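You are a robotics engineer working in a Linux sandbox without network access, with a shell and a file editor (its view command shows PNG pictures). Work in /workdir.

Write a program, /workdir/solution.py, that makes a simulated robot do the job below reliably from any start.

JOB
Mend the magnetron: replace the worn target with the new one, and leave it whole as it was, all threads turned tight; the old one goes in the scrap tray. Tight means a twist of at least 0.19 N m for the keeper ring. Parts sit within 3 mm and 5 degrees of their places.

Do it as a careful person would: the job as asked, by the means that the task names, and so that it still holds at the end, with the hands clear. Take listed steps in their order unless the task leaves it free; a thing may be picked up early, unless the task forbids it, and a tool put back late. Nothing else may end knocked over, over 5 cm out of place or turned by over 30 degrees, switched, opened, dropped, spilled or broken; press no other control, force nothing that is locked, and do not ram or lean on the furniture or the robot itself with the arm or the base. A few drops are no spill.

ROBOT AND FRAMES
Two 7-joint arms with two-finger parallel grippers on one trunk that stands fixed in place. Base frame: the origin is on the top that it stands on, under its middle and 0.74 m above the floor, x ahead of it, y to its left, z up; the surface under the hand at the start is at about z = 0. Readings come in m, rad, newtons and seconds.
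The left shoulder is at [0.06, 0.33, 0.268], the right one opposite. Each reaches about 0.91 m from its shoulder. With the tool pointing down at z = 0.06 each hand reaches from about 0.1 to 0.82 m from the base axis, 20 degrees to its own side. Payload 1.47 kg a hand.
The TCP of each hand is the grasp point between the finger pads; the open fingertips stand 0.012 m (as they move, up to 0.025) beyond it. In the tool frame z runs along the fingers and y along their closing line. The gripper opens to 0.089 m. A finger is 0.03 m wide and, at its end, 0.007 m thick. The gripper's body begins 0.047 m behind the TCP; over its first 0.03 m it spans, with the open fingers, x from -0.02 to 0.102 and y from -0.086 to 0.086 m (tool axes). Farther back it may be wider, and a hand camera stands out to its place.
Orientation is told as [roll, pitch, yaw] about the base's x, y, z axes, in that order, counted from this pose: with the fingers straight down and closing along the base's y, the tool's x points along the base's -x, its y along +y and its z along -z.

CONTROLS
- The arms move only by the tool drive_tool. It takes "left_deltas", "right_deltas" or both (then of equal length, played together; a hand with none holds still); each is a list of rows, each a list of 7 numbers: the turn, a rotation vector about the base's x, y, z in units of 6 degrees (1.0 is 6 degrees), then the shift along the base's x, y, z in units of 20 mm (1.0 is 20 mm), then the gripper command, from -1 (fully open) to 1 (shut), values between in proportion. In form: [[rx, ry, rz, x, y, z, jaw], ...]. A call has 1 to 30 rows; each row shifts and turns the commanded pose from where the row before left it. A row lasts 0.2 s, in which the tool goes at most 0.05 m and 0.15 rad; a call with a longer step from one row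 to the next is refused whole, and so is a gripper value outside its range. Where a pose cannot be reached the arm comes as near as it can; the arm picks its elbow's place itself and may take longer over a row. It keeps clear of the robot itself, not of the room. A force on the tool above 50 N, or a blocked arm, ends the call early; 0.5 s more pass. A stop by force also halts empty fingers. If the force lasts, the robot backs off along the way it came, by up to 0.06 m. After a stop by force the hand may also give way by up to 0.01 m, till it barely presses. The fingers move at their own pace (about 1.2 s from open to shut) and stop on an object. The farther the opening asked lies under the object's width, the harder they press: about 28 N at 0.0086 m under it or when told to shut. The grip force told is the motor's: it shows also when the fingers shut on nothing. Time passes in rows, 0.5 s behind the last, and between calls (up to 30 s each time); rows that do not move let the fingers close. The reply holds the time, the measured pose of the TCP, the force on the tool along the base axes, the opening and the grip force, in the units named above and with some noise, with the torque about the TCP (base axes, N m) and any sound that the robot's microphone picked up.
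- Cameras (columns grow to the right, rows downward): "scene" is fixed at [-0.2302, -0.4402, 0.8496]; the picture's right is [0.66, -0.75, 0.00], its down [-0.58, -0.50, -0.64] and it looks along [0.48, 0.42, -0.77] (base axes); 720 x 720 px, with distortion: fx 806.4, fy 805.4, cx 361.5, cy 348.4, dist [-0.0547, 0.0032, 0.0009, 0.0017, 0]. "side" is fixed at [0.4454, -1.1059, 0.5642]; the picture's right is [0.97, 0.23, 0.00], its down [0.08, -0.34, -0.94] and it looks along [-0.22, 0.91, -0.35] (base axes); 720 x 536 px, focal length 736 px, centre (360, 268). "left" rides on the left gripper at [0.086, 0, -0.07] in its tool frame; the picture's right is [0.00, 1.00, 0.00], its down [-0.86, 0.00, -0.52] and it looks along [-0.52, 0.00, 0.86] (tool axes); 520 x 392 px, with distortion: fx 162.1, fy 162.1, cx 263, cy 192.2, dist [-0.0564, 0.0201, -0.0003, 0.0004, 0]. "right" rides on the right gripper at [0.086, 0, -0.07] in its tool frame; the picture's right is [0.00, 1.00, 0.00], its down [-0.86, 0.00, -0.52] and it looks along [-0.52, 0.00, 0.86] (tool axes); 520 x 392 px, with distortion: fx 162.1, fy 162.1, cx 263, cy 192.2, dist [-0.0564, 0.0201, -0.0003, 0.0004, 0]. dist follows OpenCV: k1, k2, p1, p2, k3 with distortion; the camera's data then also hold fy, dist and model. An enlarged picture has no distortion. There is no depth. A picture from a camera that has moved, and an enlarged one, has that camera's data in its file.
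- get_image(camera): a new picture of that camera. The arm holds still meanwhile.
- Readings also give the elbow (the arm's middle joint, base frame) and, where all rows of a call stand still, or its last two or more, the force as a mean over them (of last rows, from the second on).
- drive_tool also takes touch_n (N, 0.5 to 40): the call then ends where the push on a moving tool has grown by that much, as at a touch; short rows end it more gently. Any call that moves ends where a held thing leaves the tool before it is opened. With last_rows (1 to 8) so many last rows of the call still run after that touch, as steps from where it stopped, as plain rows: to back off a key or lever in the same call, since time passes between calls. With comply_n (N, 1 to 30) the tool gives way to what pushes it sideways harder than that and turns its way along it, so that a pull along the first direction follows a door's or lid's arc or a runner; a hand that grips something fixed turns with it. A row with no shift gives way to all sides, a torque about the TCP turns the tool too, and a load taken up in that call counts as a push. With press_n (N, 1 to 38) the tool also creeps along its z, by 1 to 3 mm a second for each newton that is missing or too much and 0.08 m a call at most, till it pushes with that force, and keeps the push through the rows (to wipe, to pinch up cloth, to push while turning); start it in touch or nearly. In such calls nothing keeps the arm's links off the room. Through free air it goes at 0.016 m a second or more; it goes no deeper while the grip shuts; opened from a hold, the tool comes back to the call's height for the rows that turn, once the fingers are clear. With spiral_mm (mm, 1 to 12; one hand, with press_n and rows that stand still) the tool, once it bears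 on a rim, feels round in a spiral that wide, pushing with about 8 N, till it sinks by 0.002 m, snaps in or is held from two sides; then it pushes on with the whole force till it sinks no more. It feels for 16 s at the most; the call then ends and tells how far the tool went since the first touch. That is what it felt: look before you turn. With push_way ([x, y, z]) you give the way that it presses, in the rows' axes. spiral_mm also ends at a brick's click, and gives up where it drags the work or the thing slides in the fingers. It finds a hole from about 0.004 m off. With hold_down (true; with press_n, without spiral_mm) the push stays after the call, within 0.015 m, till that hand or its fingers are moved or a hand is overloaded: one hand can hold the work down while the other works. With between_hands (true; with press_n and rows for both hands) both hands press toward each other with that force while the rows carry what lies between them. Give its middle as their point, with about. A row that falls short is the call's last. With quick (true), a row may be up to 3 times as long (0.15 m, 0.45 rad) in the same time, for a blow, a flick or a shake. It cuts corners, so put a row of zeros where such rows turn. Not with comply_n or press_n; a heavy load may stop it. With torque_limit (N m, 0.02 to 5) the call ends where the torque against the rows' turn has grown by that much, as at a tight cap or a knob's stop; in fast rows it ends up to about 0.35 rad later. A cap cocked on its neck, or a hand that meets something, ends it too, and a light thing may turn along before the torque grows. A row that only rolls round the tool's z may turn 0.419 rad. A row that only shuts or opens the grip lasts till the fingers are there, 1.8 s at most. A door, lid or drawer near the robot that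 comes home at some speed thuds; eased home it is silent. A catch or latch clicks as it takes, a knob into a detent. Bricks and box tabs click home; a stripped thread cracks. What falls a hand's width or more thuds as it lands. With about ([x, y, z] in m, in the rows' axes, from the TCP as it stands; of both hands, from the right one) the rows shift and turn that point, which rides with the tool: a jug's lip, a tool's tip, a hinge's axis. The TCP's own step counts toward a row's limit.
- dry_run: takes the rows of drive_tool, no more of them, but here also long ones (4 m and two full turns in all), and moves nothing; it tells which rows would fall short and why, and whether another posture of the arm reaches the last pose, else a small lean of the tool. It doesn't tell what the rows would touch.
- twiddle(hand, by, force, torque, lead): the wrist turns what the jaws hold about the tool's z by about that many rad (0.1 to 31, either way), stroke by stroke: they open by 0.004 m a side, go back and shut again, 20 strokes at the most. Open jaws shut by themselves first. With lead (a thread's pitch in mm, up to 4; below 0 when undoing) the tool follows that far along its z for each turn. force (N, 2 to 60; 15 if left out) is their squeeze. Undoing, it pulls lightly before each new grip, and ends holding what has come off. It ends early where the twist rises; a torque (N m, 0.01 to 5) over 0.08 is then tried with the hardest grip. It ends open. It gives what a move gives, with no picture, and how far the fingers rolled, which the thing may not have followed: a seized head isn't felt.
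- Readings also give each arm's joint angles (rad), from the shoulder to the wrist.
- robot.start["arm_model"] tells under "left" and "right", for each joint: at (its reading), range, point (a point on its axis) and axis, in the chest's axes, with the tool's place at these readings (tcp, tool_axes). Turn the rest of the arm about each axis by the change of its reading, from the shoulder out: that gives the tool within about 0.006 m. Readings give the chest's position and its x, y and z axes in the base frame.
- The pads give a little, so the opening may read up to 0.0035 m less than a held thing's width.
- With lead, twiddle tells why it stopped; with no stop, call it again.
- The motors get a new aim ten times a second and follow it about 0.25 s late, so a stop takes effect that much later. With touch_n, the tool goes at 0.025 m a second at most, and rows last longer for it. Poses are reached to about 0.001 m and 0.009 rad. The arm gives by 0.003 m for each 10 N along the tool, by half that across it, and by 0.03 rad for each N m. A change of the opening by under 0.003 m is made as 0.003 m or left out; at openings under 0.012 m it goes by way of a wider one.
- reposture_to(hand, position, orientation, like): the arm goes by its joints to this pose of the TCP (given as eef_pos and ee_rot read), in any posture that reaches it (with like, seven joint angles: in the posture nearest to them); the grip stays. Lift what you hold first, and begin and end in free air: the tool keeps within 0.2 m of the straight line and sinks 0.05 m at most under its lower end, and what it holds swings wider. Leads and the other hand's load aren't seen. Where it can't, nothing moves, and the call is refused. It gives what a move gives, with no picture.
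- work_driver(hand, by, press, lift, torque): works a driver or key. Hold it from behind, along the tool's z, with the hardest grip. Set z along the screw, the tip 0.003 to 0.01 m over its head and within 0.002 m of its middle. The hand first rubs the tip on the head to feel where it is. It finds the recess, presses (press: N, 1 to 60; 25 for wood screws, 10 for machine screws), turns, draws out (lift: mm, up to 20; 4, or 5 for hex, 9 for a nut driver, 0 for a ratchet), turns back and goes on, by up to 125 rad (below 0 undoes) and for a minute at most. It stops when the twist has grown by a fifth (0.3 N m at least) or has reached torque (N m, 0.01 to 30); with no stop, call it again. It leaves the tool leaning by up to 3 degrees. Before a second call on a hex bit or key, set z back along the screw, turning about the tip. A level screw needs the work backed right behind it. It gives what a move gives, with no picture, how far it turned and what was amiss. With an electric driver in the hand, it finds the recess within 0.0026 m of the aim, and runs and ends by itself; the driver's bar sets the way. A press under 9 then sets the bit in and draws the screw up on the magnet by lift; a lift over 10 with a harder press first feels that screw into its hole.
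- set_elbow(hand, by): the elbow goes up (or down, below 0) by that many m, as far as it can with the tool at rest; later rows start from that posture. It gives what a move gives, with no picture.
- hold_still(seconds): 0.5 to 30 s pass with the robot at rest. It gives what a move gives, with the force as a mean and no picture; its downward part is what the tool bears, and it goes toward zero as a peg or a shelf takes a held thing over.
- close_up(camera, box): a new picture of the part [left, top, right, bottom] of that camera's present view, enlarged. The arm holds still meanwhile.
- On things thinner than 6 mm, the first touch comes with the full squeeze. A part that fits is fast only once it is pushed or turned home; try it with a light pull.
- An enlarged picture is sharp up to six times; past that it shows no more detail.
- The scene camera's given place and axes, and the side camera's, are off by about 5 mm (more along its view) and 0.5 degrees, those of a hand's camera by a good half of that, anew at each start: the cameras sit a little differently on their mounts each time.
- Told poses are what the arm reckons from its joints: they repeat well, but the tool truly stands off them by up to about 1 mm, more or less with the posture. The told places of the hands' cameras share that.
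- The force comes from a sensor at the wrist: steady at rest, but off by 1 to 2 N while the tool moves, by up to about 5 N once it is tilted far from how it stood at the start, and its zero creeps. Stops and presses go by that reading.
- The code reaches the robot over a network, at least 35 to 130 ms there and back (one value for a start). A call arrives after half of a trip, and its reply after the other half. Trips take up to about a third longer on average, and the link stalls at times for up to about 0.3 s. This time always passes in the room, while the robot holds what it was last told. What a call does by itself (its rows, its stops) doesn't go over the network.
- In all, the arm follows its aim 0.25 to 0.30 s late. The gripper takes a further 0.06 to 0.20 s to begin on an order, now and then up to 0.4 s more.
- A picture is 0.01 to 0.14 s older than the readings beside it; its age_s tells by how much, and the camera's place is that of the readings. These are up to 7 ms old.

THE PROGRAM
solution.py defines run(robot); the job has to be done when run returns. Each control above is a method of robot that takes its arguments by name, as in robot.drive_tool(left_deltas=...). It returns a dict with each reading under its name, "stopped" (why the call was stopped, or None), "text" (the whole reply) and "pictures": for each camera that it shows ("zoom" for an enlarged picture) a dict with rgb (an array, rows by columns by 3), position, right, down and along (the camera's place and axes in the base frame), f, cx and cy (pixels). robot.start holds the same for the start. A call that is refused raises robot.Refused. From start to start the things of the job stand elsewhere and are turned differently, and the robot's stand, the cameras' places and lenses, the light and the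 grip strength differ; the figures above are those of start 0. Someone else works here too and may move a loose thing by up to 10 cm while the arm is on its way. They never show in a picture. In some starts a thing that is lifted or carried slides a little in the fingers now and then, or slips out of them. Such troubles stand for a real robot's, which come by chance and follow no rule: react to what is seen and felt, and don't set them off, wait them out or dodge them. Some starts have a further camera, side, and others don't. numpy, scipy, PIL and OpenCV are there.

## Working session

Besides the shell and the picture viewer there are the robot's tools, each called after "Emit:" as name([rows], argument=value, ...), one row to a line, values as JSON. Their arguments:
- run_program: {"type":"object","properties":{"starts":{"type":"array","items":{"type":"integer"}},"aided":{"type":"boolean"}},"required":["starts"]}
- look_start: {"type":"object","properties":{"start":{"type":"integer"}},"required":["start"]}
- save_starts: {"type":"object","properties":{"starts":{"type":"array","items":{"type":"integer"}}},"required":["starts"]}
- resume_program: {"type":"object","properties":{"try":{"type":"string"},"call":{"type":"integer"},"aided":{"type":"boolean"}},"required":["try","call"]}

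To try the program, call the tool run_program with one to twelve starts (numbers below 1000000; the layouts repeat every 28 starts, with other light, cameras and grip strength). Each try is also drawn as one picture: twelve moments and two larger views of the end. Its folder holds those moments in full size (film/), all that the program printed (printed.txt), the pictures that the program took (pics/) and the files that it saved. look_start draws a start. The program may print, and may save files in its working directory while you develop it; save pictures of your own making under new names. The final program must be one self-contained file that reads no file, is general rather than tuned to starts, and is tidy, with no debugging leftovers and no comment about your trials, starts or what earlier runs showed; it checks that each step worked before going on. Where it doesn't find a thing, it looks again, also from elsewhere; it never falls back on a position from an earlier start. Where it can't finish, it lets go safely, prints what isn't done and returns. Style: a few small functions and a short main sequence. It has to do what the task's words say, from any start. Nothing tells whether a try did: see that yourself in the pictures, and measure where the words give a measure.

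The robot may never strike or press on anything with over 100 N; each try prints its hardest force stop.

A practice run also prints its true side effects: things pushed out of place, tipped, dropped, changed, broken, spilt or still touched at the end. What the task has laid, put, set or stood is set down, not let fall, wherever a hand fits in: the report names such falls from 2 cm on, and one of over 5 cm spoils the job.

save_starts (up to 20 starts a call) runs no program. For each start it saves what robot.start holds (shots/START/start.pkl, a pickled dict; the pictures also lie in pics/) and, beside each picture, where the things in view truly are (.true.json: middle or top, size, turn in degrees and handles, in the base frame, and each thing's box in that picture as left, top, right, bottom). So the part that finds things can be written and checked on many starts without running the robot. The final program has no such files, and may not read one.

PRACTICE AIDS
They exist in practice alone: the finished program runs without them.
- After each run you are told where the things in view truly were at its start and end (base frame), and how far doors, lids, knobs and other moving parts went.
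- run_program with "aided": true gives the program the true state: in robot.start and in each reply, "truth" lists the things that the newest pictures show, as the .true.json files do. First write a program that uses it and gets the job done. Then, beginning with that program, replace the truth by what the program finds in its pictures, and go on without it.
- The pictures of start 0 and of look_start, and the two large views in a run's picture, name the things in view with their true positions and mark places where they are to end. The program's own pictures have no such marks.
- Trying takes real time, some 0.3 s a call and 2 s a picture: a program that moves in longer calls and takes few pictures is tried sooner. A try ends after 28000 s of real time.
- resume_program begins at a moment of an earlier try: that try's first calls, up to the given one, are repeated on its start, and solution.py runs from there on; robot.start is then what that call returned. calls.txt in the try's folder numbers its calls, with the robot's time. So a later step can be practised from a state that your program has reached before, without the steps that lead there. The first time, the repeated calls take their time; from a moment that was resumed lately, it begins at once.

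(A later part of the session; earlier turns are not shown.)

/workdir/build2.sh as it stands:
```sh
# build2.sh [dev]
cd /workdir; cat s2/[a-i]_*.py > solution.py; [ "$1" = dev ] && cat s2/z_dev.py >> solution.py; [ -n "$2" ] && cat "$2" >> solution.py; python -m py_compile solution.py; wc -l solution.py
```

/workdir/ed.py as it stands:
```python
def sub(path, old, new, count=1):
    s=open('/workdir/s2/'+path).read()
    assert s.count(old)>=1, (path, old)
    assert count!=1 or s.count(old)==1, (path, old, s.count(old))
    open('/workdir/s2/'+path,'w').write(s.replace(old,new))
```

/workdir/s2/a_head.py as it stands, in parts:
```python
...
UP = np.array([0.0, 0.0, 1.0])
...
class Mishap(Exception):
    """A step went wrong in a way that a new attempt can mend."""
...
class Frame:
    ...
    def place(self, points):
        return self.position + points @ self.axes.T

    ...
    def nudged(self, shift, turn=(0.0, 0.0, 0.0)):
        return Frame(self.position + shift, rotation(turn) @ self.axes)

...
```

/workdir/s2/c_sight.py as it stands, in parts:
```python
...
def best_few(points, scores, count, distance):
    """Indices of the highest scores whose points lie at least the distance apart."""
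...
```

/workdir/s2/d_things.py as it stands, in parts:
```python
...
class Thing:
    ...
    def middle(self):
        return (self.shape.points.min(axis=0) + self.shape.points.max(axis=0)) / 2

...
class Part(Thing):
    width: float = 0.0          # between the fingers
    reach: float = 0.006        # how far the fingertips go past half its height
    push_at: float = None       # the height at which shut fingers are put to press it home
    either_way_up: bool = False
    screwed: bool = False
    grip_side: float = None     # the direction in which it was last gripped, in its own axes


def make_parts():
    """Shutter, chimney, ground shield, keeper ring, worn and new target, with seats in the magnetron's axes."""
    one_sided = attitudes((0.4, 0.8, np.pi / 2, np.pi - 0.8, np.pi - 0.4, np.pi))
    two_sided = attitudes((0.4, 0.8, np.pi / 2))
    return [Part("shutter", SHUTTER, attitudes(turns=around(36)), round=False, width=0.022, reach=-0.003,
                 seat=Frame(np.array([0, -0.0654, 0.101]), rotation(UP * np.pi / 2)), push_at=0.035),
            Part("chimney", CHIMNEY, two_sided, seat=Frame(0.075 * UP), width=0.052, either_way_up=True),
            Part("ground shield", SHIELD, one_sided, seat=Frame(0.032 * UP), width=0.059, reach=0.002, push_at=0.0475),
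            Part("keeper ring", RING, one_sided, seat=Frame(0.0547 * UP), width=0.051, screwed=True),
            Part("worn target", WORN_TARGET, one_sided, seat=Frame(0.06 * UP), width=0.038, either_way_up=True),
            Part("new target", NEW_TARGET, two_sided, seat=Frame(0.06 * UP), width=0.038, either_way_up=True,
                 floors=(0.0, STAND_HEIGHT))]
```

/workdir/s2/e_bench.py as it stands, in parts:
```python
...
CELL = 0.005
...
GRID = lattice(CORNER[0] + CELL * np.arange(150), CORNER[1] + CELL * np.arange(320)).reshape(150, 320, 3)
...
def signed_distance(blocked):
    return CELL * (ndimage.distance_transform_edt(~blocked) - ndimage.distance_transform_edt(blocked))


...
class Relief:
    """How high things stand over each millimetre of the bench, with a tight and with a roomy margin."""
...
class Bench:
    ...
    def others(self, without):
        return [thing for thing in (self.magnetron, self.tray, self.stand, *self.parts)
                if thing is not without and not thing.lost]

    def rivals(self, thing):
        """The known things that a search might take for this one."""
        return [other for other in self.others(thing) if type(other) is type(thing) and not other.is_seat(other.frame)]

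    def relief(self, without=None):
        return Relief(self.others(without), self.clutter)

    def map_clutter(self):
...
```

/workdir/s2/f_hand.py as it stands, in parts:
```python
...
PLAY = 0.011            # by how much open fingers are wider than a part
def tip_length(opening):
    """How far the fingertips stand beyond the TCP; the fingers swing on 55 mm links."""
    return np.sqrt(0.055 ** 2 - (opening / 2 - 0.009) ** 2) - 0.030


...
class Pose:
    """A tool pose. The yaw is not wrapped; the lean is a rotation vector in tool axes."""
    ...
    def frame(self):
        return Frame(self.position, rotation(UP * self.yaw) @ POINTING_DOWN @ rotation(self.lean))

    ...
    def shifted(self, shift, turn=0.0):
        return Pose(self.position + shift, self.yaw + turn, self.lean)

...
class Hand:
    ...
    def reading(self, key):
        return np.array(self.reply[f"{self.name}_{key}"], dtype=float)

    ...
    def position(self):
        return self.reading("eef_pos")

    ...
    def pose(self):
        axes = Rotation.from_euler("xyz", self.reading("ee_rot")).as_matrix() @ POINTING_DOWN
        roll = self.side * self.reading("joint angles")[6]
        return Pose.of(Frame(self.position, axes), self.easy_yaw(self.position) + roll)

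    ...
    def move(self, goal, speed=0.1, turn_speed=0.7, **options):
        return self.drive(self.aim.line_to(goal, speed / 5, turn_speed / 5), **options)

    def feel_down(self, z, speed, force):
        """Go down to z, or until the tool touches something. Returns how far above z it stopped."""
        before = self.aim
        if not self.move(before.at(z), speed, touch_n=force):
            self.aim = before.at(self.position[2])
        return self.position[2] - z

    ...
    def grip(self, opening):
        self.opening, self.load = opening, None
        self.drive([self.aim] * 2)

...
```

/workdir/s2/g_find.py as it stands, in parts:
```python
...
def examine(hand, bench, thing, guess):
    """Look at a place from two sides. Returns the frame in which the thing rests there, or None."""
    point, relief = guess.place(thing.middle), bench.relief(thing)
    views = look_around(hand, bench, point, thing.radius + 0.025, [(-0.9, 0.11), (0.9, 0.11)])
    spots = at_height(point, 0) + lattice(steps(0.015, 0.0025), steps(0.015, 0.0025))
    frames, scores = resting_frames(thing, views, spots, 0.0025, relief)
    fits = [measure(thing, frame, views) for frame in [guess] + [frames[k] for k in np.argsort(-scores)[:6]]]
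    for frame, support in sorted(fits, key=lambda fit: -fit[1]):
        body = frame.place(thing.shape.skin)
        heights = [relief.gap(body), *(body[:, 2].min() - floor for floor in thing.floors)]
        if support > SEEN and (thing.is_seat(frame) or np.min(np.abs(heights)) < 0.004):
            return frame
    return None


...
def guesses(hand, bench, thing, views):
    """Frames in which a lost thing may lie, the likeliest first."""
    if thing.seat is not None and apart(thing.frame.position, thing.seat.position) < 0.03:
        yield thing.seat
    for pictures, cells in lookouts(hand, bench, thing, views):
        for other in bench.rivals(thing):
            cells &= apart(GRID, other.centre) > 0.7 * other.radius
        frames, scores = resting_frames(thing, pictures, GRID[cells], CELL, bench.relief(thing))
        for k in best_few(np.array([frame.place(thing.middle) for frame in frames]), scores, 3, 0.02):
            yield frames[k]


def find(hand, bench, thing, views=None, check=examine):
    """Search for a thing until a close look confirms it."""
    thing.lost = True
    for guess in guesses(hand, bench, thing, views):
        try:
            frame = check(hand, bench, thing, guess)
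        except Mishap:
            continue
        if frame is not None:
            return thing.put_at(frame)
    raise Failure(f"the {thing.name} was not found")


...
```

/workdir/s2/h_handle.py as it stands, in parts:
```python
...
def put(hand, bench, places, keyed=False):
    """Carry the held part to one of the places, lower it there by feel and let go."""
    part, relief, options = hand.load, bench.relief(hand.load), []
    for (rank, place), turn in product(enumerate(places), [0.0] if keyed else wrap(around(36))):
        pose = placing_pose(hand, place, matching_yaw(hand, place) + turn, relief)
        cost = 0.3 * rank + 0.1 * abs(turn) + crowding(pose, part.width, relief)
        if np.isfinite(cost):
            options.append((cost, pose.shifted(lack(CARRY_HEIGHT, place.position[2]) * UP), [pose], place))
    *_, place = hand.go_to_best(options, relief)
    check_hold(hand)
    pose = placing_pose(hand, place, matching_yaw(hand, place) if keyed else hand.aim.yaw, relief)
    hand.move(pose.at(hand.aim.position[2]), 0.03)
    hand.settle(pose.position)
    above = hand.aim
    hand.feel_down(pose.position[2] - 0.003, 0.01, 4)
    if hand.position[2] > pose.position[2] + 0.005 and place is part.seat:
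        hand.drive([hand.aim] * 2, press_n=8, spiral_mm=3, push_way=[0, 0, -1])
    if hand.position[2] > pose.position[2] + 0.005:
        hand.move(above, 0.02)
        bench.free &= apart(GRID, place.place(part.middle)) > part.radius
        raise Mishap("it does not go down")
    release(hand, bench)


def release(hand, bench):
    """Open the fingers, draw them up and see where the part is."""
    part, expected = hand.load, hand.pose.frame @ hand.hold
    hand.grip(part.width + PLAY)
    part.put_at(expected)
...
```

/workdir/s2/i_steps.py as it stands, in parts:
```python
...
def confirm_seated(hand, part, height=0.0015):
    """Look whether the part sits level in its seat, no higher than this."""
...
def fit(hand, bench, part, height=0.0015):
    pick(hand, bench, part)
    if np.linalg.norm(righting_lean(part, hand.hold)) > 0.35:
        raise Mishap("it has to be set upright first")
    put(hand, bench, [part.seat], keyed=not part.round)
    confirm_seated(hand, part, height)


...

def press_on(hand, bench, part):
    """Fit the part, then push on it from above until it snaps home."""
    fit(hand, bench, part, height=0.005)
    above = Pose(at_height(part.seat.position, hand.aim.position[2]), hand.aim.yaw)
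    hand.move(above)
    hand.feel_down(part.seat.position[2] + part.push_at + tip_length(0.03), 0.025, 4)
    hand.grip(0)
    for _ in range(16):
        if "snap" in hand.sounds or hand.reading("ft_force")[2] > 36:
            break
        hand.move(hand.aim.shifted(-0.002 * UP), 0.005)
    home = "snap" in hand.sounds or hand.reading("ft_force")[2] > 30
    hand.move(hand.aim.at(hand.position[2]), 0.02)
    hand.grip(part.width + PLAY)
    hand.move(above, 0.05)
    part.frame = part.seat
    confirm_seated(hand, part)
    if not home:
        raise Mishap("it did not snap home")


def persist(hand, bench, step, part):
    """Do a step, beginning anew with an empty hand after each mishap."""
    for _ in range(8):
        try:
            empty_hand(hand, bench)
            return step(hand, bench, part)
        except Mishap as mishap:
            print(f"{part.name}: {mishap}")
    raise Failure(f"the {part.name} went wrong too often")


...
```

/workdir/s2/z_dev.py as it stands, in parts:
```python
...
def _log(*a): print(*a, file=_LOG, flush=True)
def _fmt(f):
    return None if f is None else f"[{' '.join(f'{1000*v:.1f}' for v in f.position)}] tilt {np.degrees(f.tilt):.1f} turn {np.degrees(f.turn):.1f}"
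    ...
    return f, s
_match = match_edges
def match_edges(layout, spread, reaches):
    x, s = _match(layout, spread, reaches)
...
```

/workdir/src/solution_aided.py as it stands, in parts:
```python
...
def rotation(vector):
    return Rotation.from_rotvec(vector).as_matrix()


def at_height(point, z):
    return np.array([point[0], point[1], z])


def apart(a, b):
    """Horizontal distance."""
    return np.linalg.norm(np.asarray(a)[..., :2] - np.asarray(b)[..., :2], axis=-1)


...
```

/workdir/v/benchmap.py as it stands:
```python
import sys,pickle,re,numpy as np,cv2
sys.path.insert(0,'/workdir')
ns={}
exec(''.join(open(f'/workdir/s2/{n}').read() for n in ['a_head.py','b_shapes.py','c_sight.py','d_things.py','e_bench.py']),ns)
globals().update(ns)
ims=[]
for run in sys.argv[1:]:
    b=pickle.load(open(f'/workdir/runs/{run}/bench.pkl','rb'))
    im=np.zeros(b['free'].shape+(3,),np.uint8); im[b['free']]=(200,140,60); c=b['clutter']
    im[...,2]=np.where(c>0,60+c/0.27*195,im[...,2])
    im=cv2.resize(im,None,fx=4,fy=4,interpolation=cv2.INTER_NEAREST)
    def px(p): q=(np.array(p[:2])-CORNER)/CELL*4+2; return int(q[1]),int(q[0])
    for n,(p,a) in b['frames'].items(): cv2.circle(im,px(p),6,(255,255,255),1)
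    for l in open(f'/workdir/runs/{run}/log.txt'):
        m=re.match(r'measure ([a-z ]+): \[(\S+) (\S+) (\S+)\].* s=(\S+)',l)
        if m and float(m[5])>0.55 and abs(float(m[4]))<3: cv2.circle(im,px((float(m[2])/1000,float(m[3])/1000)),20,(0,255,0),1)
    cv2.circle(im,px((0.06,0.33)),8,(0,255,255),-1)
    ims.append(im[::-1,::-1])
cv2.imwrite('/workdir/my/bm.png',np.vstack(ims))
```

View /workdir/my/bm.png

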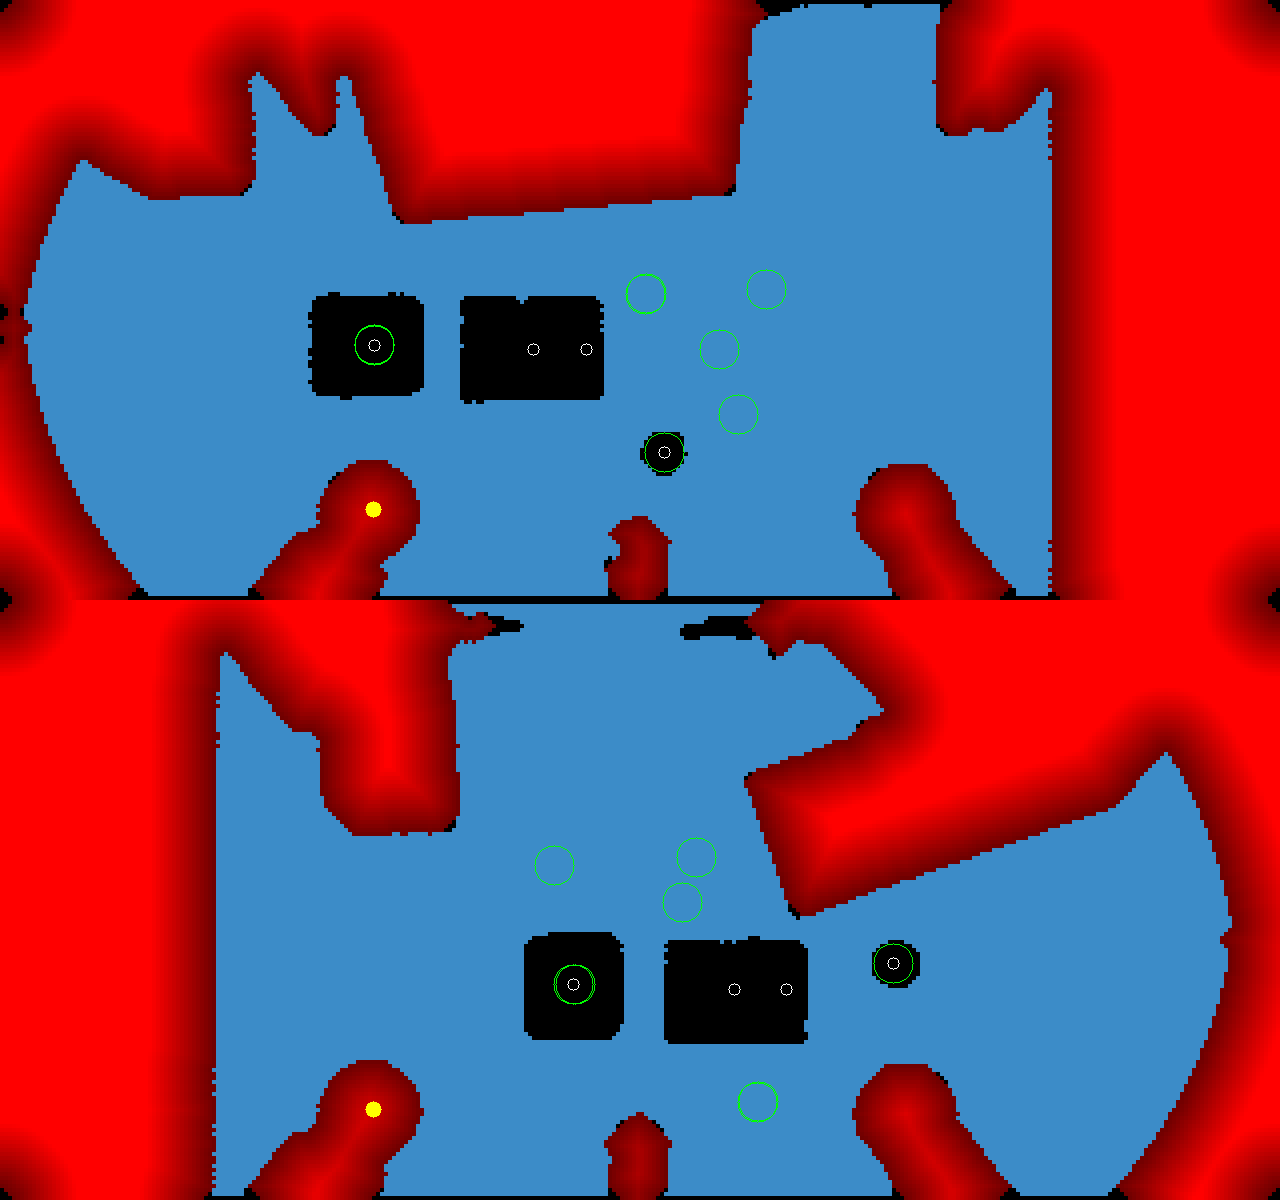

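```bash
cd /workdir && ls -la my/bm.png
```

```text
-rw-r--r-- 1 agent agent 167923 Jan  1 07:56 my/bm.png
```

```bash
cd /workdir && cat > /tmp/e1.py <<'EOF'
import sys; sys.path.insert(0,'/workdir')
from ed import sub
sub('d_things.py',"    push_at: float = None       # the height at which shut fingers are put to press it home\n","    push_opening: float = 0.0   # of the fingers, when their tips press it home\n")
sub('d_things.py',"rotation(UP * np.pi / 2)), push_at=0.035),","rotation(UP * np.pi / 2))),")
sub('d_things.py',"width=0.059, reach=0.002, push_at=0.0475),","width=0.059, reach=0.002,\n                 push_opening=0.034),")
old=open('/workdir/s2/i_steps.py').read()
a=old.index('def press_on'); b=old.index('def persist')
sub('i_steps.py',old[a:b],'''def press_on(hand, bench, part):
    """Fit the part, then push on its top with the fingertips until it snaps home."""
    fit(hand, bench, part, height=0.005)
    above = Pose(at_height(part.seat.position, hand.aim.position[2]), hand.aim.yaw)
    top = part.seat.position[2] + 2 * part.middle[2] + tip_length(part.push_opening)
    hand.move(above)
    hand.grip(part.push_opening)
    hand.feel_down(top, 0.015, 4)
    home = "snap" in hand.sounds
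    while not home and hand.position[2] > top - 0.004 and hand.aim.position[2] > top - 0.025:
        hand.move(hand.aim.shifted(-0.002 * UP), 0.005)
        home = "snap" in hand.sounds or hand.reading("ft_force")[2] > 36
    hand.move(above, 0.03)
    hand.grip(part.width + PLAY)
    part.frame = part.seat
    confirm_seated(hand, part)
    if not home:
        raise Mishap("it did not snap home")


''')
sub('h_handle.py','''    release(hand, bench)


def release(hand, bench):
    """Open the fingers, draw them up and see where the part is."""
    part, expected = hand.load, hand.pose.frame @ hand.hold
''','''    release(hand, bench, place)


def release(hand, bench, place):
    """Open the fingers, draw them up and see where the part has settled."""
    part, held = hand.load, hand.pose.frame @ hand.hold
    expected = held.nudged(UP * (place.position[2] + 0.001 - held.place(part.shape.points)[:, 2].min()))
''')
sub('e_bench.py','''    def relief(self, without=None):
        return Relief(self.others(without), self.clutter)
''','''    def relief(self, without=None, clutter=True):
        return Relief(self.others(without), clutter * self.clutter)
''')
sub('g_find.py','''        for other in bench.rivals(thing):
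            cells &= apart(GRID, other.centre) > 0.7 * other.radius
        frames, scores = resting_frames(thing, pictures, GRID[cells], CELL, bench.relief(thing))
        for k in best_few(np.array([frame.place(thing.middle) for frame in frames]), scores, 3, 0.02):
            yield frames[k]
''','''        for other in bench.rivals(thing):
            cells &= apart(GRID, other.centre) > 0.7 * other.radius
        alone = signed_distance(bench.relief(thing).covered) > thing.radius / 2
        for region in (cells & alone, cells & ~alone & (bench.clutter == 0)):
            if region.any():
                frames, scores = resting_frames(thing, pictures, GRID[region], CELL, bench.relief(thing, False))
                for k in best_few(np.array([frame.place(thing.middle) for frame in frames]), scores, 3, 0.02):
                    yield frames[k]
''')
sub('g_find.py',"point, relief = guess.place(thing.middle), bench.relief(thing)","point, relief = guess.place(thing.middle), bench.relief(thing, False)")
sub('g_find.py','''def find(hand, bench, thing, views=None, check=examine):
    """Search for a thing until a close look confirms it."""
''','''def find(hand, bench, thing, views=None, check=None):
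    """Search for a thing until a close look confirms it."""
''')
sub('g_find.py',"frame = check(hand, bench, thing, guess)","frame = (check or examine)(hand, bench, thing, guess)")
sub('z_dev.py',"_match = match_edges\n","""_rest = resting_frames
def resting_frames(thing, views, spots, step, relief):
    f, s = _rest(thing, views, spots, step, relief)
    if step > 0.004: _log('cands', len(spots), *[f'{_fmt(f[k])} {s[k]:.2f};' for k in best_few(np.array([x.place(thing.middle) for x in f]), s, 3, 0.02)])
    return f, s
_match = match_edges
""")
EOF
python /tmp/e1.py && sh build2.sh dev
```

```text
1328 solution.py
```

Emit:
run_program(starts=[0,2,5,6,8,21,23,9,11,16,1,3], aided=true)

```text
start 0: the program ran to its end; ended at 708 s after 506 calls; force stops 0; side effects: none; picture: runs/018_start0/film.png
truly, at the start (base frame, m): new target middle [0.067, -0.162, 0.029], turned -67.0 degrees; chimney middle [0.21, -0.02, 0.087], turned -90.0 degrees; ground shield middle [0.21, -0.02, 0.057], turned -90.0 degrees; shutter middle [0.21, -0.045, 0.116], turned -90.0 degrees; head scrap top [0.215, 0.18, 0.004], turned -90.0 degrees; leaflet middle [0.502, -0.114, 0.133], turned -93.0 degrees; scrap tray middle [0.215, 0.18, 0.013], turned -90.0 degrees; glove box middle [0.515, 0.4, 0.035], turned -86.0 degrees; target stand middle [0.067, -0.162, 0.013], turned -67.0 degrees
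truly, at the end (base frame, m): new target middle [0.209, -0.022, 0.064], turned -67.0 degrees; chimney middle [0.21, -0.02, 0.087], turned -90.0 degrees; ground shield middle [0.21, -0.02, 0.057], turned -90.0 degrees; shutter middle [0.21, -0.045, 0.116], turned -90.0 degrees; worn target middle [0.216, 0.18, 0.007], turned -95.0 degrees; head scrap top [0.215, 0.18, 0.004], turned -90.0 degrees; target stand middle [0.067, -0.162, 0.013], turned -67.0 degrees; leaflet middle [0.502, -0.114, 0.133], turned -93.0 degrees; scrap tray middle [0.215, 0.18, 0.013], turned -90.0 degrees
new target: it does not sit in its place
shutter: it does not sit in its place
shutter: it does not sit in its place
The magnetron is mended.

start 2: the program ran to its end; ended at 846 s after 625 calls; force stops 0; side effects: none; picture: runs/018_start2/film.png
truly, at the start (base frame, m): new target middle [0.07, -0.175, 0.029], turned -68.0 degrees; chimney middle [0.21, -0.02, 0.087], turned -90.0 degrees; ground shield middle [0.21, -0.02, 0.057], turned -90.0 degrees; shutter middle [0.21, -0.045, 0.116], turned -90.0 degrees; head scrap top [0.215, 0.18, 0.004], turned -90.0 degrees; leaflet middle [0.505, -0.057, 0.133], turned -103.0 degrees; scrap tray middle [0.215, 0.18, 0.013], turned -90.0 degrees; glove box middle [0.515, 0.4, 0.035], turned -86.0 degrees
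truly, at the end (base frame, m): new target middle [0.21, -0.02, 0.063], turned -71.0 degrees; chimney middle [0.21, -0.02, 0.087], turned -84.0 degrees; ground shield middle [0.21, -0.02, 0.057], turned -89.0 degrees; shutter middle [0.21, -0.045, 0.116], turned -90.0 degrees; worn target middle [0.218, 0.181, 0.007], turned -90.0 degrees; head scrap top [0.215, 0.18, 0.004], turned -90.0 degrees; target stand middle [0.07, -0.175, 0.013], turned -68.0 degrees; leaflet middle [0.505, -0.057, 0.133], turned -103.0 degrees; scrap tray middle [0.215, 0.18, 0.013], turned -90.0 degrees
shutter: it does not sit in its place
shutter: it does not sit in its place
shutter: it does not sit in its place
shutter: it does not sit in its place
shutter: it does not sit in its place
shutter: it does not sit in its place
shutter: it does not sit in its place
The magnetron is mended.

start 5: the program ran to its end; ended at 864 s after 583 calls; force stops 0; side effects: none; picture: runs/018_start5/film.png
truly, at the start (base frame, m): new target middle [0.322, 0.069, 0.029], turned -124.0 degrees; chimney middle [0.26, 0.23, 0.087], turned -90.0 degrees; ground shield middle [0.26, 0.23, 0.057], turned -90.0 degrees; shutter middle [0.26, 0.205, 0.116], turned -90.0 degrees; head scrap top [0.265, 0.43, 0.004], turned -90.0 degrees; target stand middle [0.322, 0.069, 0.013], turned -124.0 degrees; scrap tray middle [0.265, 0.43, 0.013], turned -90.0 degrees; leaflet middle [0.498, 0.254, 0.133], turned -84.0 degrees; glove box middle [0.565, 0.65, 0.035], turned -86.0 degrees
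truly, at the end (base frame, m): new target middle [0.26, 0.23, 0.063], turned -127.0 degrees; chimney middle [0.26, 0.23, 0.087], turned -90.0 degrees; ground shield middle [0.26, 0.23, 0.057], turned -89.0 degrees; shutter middle [0.26, 0.205, 0.116], turned -90.0 degrees; worn target middle [0.267, 0.428, 0.007], turned -90.0 degrees; head scrap top [0.265, 0.43, 0.004], turned -90.0 degrees; target stand middle [0.322, 0.069, 0.013], turned -124.0 degrees; leaflet middle [0.498, 0.254, 0.133], turned -84.0 degrees; scrap tray middle [0.265, 0.43, 0.013], turned -90.0 degrees
shutter: it does not sit in its place
shutter: it does not sit in its place
shutter: it does not sit in its place
shutter: it does not sit in its place
shutter: it does not sit in its place
The magnetron is mended.

start 6: the program ran to its end; ended at 742 s after 536 calls; force stops 0; side effects: none; picture: runs/018_start6/film.png
truly, at the start (base frame, m): new target middle [0.156, 0.172, 0.029], turned -115.0 degrees; chimney middle [0.26, 0.23, 0.087], turned -90.0 degrees; ground shield middle [0.26, 0.23, 0.057], turned -90.0 degrees; shutter middle [0.26, 0.205, 0.116], turned -90.0 degrees; head scrap top [0.265, 0.43, 0.004], turned -90.0 degrees; leaflet middle [0.497, 0.24, 0.133], turned -100.0 degrees; scrap tray middle [0.265, 0.43, 0.013], turned -90.0 degrees; glove box middle [0.565, 0.65, 0.035], turned -86.0 degrees; wash bottle middle [0.567, -0.336, 0.115], turned 60.0 degrees
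truly, at the end (base frame, m): new target middle [0.261, 0.229, 0.065], turned -115.0 degrees; chimney middle [0.259, 0.23, 0.087], turned -90.0 degrees; ground shield middle [0.26, 0.23, 0.057], turned -90.0 degrees; shutter middle [0.26, 0.205, 0.116], turned -90.0 degrees; worn target middle [0.264, 0.428, 0.007], turned -89.0 degrees; head scrap top [0.265, 0.43, 0.004], turned -90.0 degrees; target stand middle [0.156, 0.172, 0.013], turned -115.0 degrees; leaflet middle [0.497, 0.24, 0.133], turned -100.0 degrees; scrap tray middle [0.265, 0.43, 0.013], turned -90.0 degrees
shutter: it does not sit in its place
shutter: it does not sit in its place
shutter: the fingers did not get round it
shutter: it does not sit in its place
shutter: it does not sit in its place
The magnetron is mended.

start 8: the program ran to its end; ended at 761 s after 563 calls; force stops 0; side effects: none; picture: runs/018_start8/film.png
truly, at the start (base frame, m): new target middle [0.194, -0.143, 0.029], turned -52.0 degrees; chimney middle [0.21, -0.02, 0.087], turned -90.0 degrees; ground shield middle [0.21, -0.02, 0.057], turned -90.0 degrees; shutter middle [0.21, -0.045, 0.116], turned -90.0 degrees; head scrap top [0.215, 0.18, 0.004], turned -90.0 degrees; leaflet middle [0.506, 0.014, 0.133], turned -98.0 degrees; scrap tray middle [0.215, 0.18, 0.013], turned -90.0 degrees; target stand middle [0.194, -0.143, 0.013], turned -52.0 degrees; glove box middle [0.515, 0.4, 0.035], turned -86.0 degrees
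truly, at the end (base frame, m): new target middle [0.21, -0.02, 0.063], turned -52.0 degrees; chimney middle [0.21, -0.02, 0.087], turned -85.0 degrees; ground shield middle [0.21, -0.02, 0.057], turned -90.0 degrees; shutter middle [0.21, -0.045, 0.116], turned -90.0 degrees; worn target middle [0.217, 0.178, 0.007], turned -90.0 degrees; head scrap top [0.215, 0.18, 0.004], turned -90.0 degrees; target stand middle [0.194, -0.143, 0.013], turned -52.0 degrees; leaflet middle [0.506, 0.014, 0.133], turned -98.0 degrees; scrap tray middle [0.215, 0.18, 0.013], turned -90.0 degrees
shutter: it does not sit in its place
shutter: it does not sit in its place
The magnetron is mended.

start 21: the program ran to its end; ended at 456 s after 856 calls; force stops 3, the hardest at 74 N; side effects: none; picture: runs/018_start21/film.png
truly, at the start (base frame, m): new target middle [0.173, -0.243, 0.029], turned -114.0 degrees; chimney middle [0.21, -0.02, 0.087], turned -90.0 degrees; ground shield middle [0.21, -0.02, 0.057], turned -90.0 degrees; shutter middle [0.21, -0.045, 0.116], turned -90.0 degrees; head scrap top [0.215, 0.18, 0.004], turned -90.0 degrees; leaflet middle [0.541, -0.138, 0.133], turned -89.0 degrees; target stand middle [0.173, -0.243, 0.013], turned -114.0 degrees
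truly, at the end (base frame, m): new target middle [0.227, -0.27, 0.003], turned -108.0 degrees; chimney middle [0.227, -0.166, 0.012], turned -90.0 degrees; keeper ring middle [0.21, -0.02, 0.062], turned -90.0 degrees; ground shield middle [0.17, -0.194, 0.029], turned -122.0 degrees; shutter middle [0.305, -0.207, 0.015], turned -96.0 degrees; worn target middle [0.21, -0.02, 0.063], turned -90.0 degrees; head scrap top [0.215, 0.18, 0.004], turned -90.0 degrees; target stand middle [0.181, -0.254, 0.013], turned -113.0 degrees
shutter: it slipped out of the fingers
ground shield: it slipped out of the fingers
ground shield: the hand cannot get there
ground shield: the hand cannot get there
ground shield: the hand cannot get there
ground shield: the hand cannot get there
ground shield: the hand cannot get there
ground shield: the hand cannot get there
ground shield: the hand cannot get there
Stopped: the ground shield went wrong too often. Not done: take off the ground shield; take off the keeper ring; scrap the worn target; fit the new target; screw on the keeper ring; press on the ground shield; fit the chimney; press on the shutter

start 23: the program ran to its end; ended at 266 s after 174 calls; force stops 0; side effects: none; picture: runs/018_start23/film.png
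truly, at the start (base frame, m): new target middle [0.333, -0.213, 0.029], turned -128.0 degrees; chimney middle [0.21, -0.02, 0.087], turned -90.0 degrees; ground shield middle [0.21, -0.02, 0.057], turned -90.0 degrees; shutter middle [0.21, -0.045, 0.116], turned -90.0 degrees; head scrap top [0.215, 0.18, 0.004], turned -90.0 degrees; leaflet middle [0.529, -0.16, 0.133], turned -89.0 degrees; target stand middle [0.333, -0.213, 0.013], turned -128.0 degrees; scrap tray middle [0.215, 0.18, 0.013], turned -90.0 degrees; wash bottle middle [0.517, -0.586, 0.115], turned 60.0 degrees
truly, at the end (base frame, m): new target middle [0.333, -0.213, 0.029], turned -128.0 degrees; chimney middle [0.21, -0.02, 0.087], turned -90.0 degrees; ground shield middle [0.21, -0.02, 0.057], turned -90.0 degrees; shutter middle [0.21, -0.045, 0.116], turned -90.0 degrees; head scrap top [0.215, 0.18, 0.004], turned -90.0 degrees; scrap tray middle [0.215, 0.18, 0.013], turned -90.0 degrees; target stand middle [0.333, -0.213, 0.013], turned -128.0 degrees
Stopped: the scrap tray was not found. Not done: take off the shutter; take off the chimney; take off the ground shield; take off the keeper ring; scrap the worn target; fit the new target; screw on the keeper ring; press on the ground shield; fit the chimney; press on the shutter

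start 9: the program ran to its end; ended at 786 s after 546 calls; force stops 0; side effects: none; picture: runs/018_start9/film.png
truly, at the start (base frame, m): new target middle [0.132, -0.033, 0.029], turned -85.0 degrees; chimney middle [0.26, 0.13, 0.087], turned -90.0 degrees; ground shield middle [0.26, 0.13, 0.057], turned -90.0 degrees; shutter middle [0.26, 0.105, 0.116], turned -90.0 degrees; head scrap top [0.265, 0.33, 0.004], turned -90.0 degrees; leaflet middle [0.528, 0.098, 0.133], turned -85.0 degrees; glove box middle [0.565, 0.55, 0.035], turned -86.0 degrees; scrap tray middle [0.265, 0.33, 0.013], turned -90.0 degrees
truly, at the end (base frame, m): new target middle [0.26, 0.13, 0.063], turned -83.0 degrees; chimney middle [0.26, 0.13, 0.087], turned -90.0 degrees; ground shield middle [0.26, 0.13, 0.057], turned -90.0 degrees; shutter middle [0.26, 0.104, 0.116], turned -89.0 degrees; worn target middle [0.267, 0.329, 0.007], turned -90.0 degrees; head scrap top [0.265, 0.33, 0.004], turned -90.0 degrees; target stand middle [0.132, -0.033, 0.013], turned -85.0 degrees; leaflet middle [0.528, 0.098, 0.133], turned -85.0 degrees; scrap tray middle [0.265, 0.33, 0.013], turned -90.0 degrees
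new target: it does not sit in its place
shutter: it does not sit in its place
shutter: the fingers did not get round it
shutter: the fingers did not get round it
shutter: it does not sit in its place
The magnetron is mended.

start 11: the program ran to its end; ended at 266 s after 169 calls; force stops 1, the hardest at 53 N; side effects: none; picture: runs/018_start11/film.png
truly, at the start (base frame, m): new target middle [0.077, -0.121, 0.029], turned -111.0 degrees; chimney middle [0.21, -0.07, 0.087], turned -90.0 degrees; ground shield middle [0.21, -0.07, 0.057], turned -90.0 degrees; shutter middle [0.21, -0.095, 0.116], turned -90.0 degrees; head scrap top [0.215, 0.13, 0.004], turned -90.0 degrees; leaflet middle [0.445, -0.259, 0.133], turned -107.0 degrees; wash bottle middle [0.517, -0.636, 0.115], turned 60.0 degrees; scrap tray middle [0.215, 0.13, 0.013], turned -90.0 degrees
truly, at the end (base frame, m): new target middle [0.077, -0.121, 0.029], turned -111.0 degrees; chimney middle [0.21, -0.07, 0.087], turned -90.0 degrees; ground shield middle [0.21, -0.07, 0.057], turned -90.0 degrees; shutter middle [0.21, -0.095, 0.116], turned -90.0 degrees; head scrap top [0.215, 0.13, 0.004], turned -90.0 degrees; target stand middle [0.077, -0.121, 0.013], turned -111.0 degrees; scrap tray middle [0.215, 0.13, 0.013], turned -90.0 degrees
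Stopped: the scrap tray was not found. Not done: take off the shutter; take off the chimney; take off the ground shield; take off the keeper ring; scrap the worn target; fit the new target; screw on the keeper ring; press on the ground shield; fit the chimney; press on the shutter

start 16: the program ran to its end; ended at 278 s after 505 calls; force stops 1, the hardest at 50 N; side effects: none; picture: runs/018_start16/film.png
truly, at the start (base frame, m): new target middle [0.207, -0.378, 0.029], turned -82.0 degrees; chimney middle [0.16, -0.17, 0.087], turned -90.0 degrees; ground shield middle [0.16, -0.17, 0.057], turned -90.0 degrees; shutter middle [0.16, -0.195, 0.116], turned -90.0 degrees; head scrap top [0.165, 0.03, 0.004], turned -90.0 degrees; leaflet middle [0.355, -0.364, 0.133], turned -90.0 degrees; target stand middle [0.207, -0.378, 0.013], turned -82.0 degrees; glove box middle [0.465, 0.25, 0.035], turned -86.0 degrees; wash bottle middle [0.467, -0.736, 0.115], turned 60.0 degrees
truly, at the end (base frame, m): new target middle [0.207, -0.378, 0.029], turned -82.0 degrees; chimney middle [0.16, -0.17, 0.087], turned -90.0 degrees; ground shield middle [0.16, -0.17, 0.057], turned -90.0 degrees; shutter middle [0.16, -0.195, 0.116], turned -90.0 degrees; head scrap top [0.165, 0.03, 0.004], turned -90.0 degrees; scrap tray middle [0.165, 0.03, 0.013], turned -90.0 degrees; glove box middle [0.465, 0.25, 0.035], turned -86.0 degrees
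Stopped: the new target on its stand was not found. Not done: take off the shutter; take off the chimney; take off the ground shield; take off the keeper ring; scrap the worn target; fit the new target; screw on the keeper ring; press on the ground shield; fit the chimney; press on the shutter

start 1: the program ran to its end; ended at 736 s after 491 calls; force stops 0; side effects: none; picture: runs/018_start1/film.png
truly, at the start (base frame, m): new target middle [0.139, -0.171, 0.029], turned -102.0 degrees; chimney middle [0.21, -0.02, 0.087], turned -90.0 degrees; ground shield middle [0.21, -0.02, 0.057], turned -90.0 degrees; shutter middle [0.21, -0.045, 0.116], turned -90.0 degrees; head scrap top [0.215, 0.18, 0.004], turned -90.0 degrees; leaflet middle [0.519, -0.125, 0.133], turned -86.0 degrees; scrap tray middle [0.215, 0.18, 0.013], turned -90.0 degrees; target stand middle [0.139, -0.171, 0.013], turned -102.0 degrees
truly, at the end (base frame, m): new target middle [0.21, -0.02, 0.063], turned -103.0 degrees; chimney middle [0.21, -0.02, 0.087], turned -90.0 degrees; ground shield middle [0.21, -0.02, 0.057], turned -89.0 degrees; shutter middle [0.21, -0.045, 0.116], turned -90.0 degrees; worn target middle [0.217, 0.181, 0.007], turned -90.0 degrees; head scrap top [0.215, 0.18, 0.004], turned -90.0 degrees; target stand middle [0.139, -0.171, 0.013], turned -102.0 degrees; leaflet middle [0.519, -0.125, 0.133], turned -86.0 degrees; scrap tray middle [0.215, 0.18, 0.013], turned -90.0 degrees
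new target: it does not sit in its place
The magnetron is mended.

start 3: the program ran to its end; ended at 747 s after 499 calls; force stops 0; side effects: none; picture: runs/018_start3/film.png
truly, at the start (base frame, m): new target middle [0.076, -0.137, 0.029], turned -113.0 degrees; chimney middle [0.21, -0.02, 0.087], turned -90.0 degrees; ground shield middle [0.21, -0.02, 0.057], turned -90.0 degrees; shutter middle [0.21, -0.045, 0.116], turned -90.0 degrees; head scrap top [0.215, 0.18, 0.004], turned -90.0 degrees; leaflet middle [0.493, -0.112, 0.133], turned -101.0 degrees; glove box middle [0.515, 0.4, 0.035], turned -86.0 degrees; scrap tray middle [0.215, 0.18, 0.013], turned -90.0 degrees
truly, at the end (base frame, m): new target middle [0.21, -0.02, 0.063], turned -114.0 degrees; chimney middle [0.21, -0.021, 0.087], turned -90.0 degrees; ground shield middle [0.21, -0.02, 0.057], turned -90.0 degrees; shutter middle [0.211, -0.046, 0.116], turned -91.0 degrees; worn target middle [0.217, 0.181, 0.007], turned -90.0 degrees; head scrap top [0.215, 0.18, 0.004], turned -90.0 degrees; target stand middle [0.076, -0.137, 0.013], turned -113.0 degrees; leaflet middle [0.493, -0.112, 0.133], turned -101.0 degrees; scrap tray middle [0.215, 0.18, 0.013], turned -90.0 degrees
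new target: it does not sit in its place
shutter: it does not sit in its place
The magnetron is mended.
```

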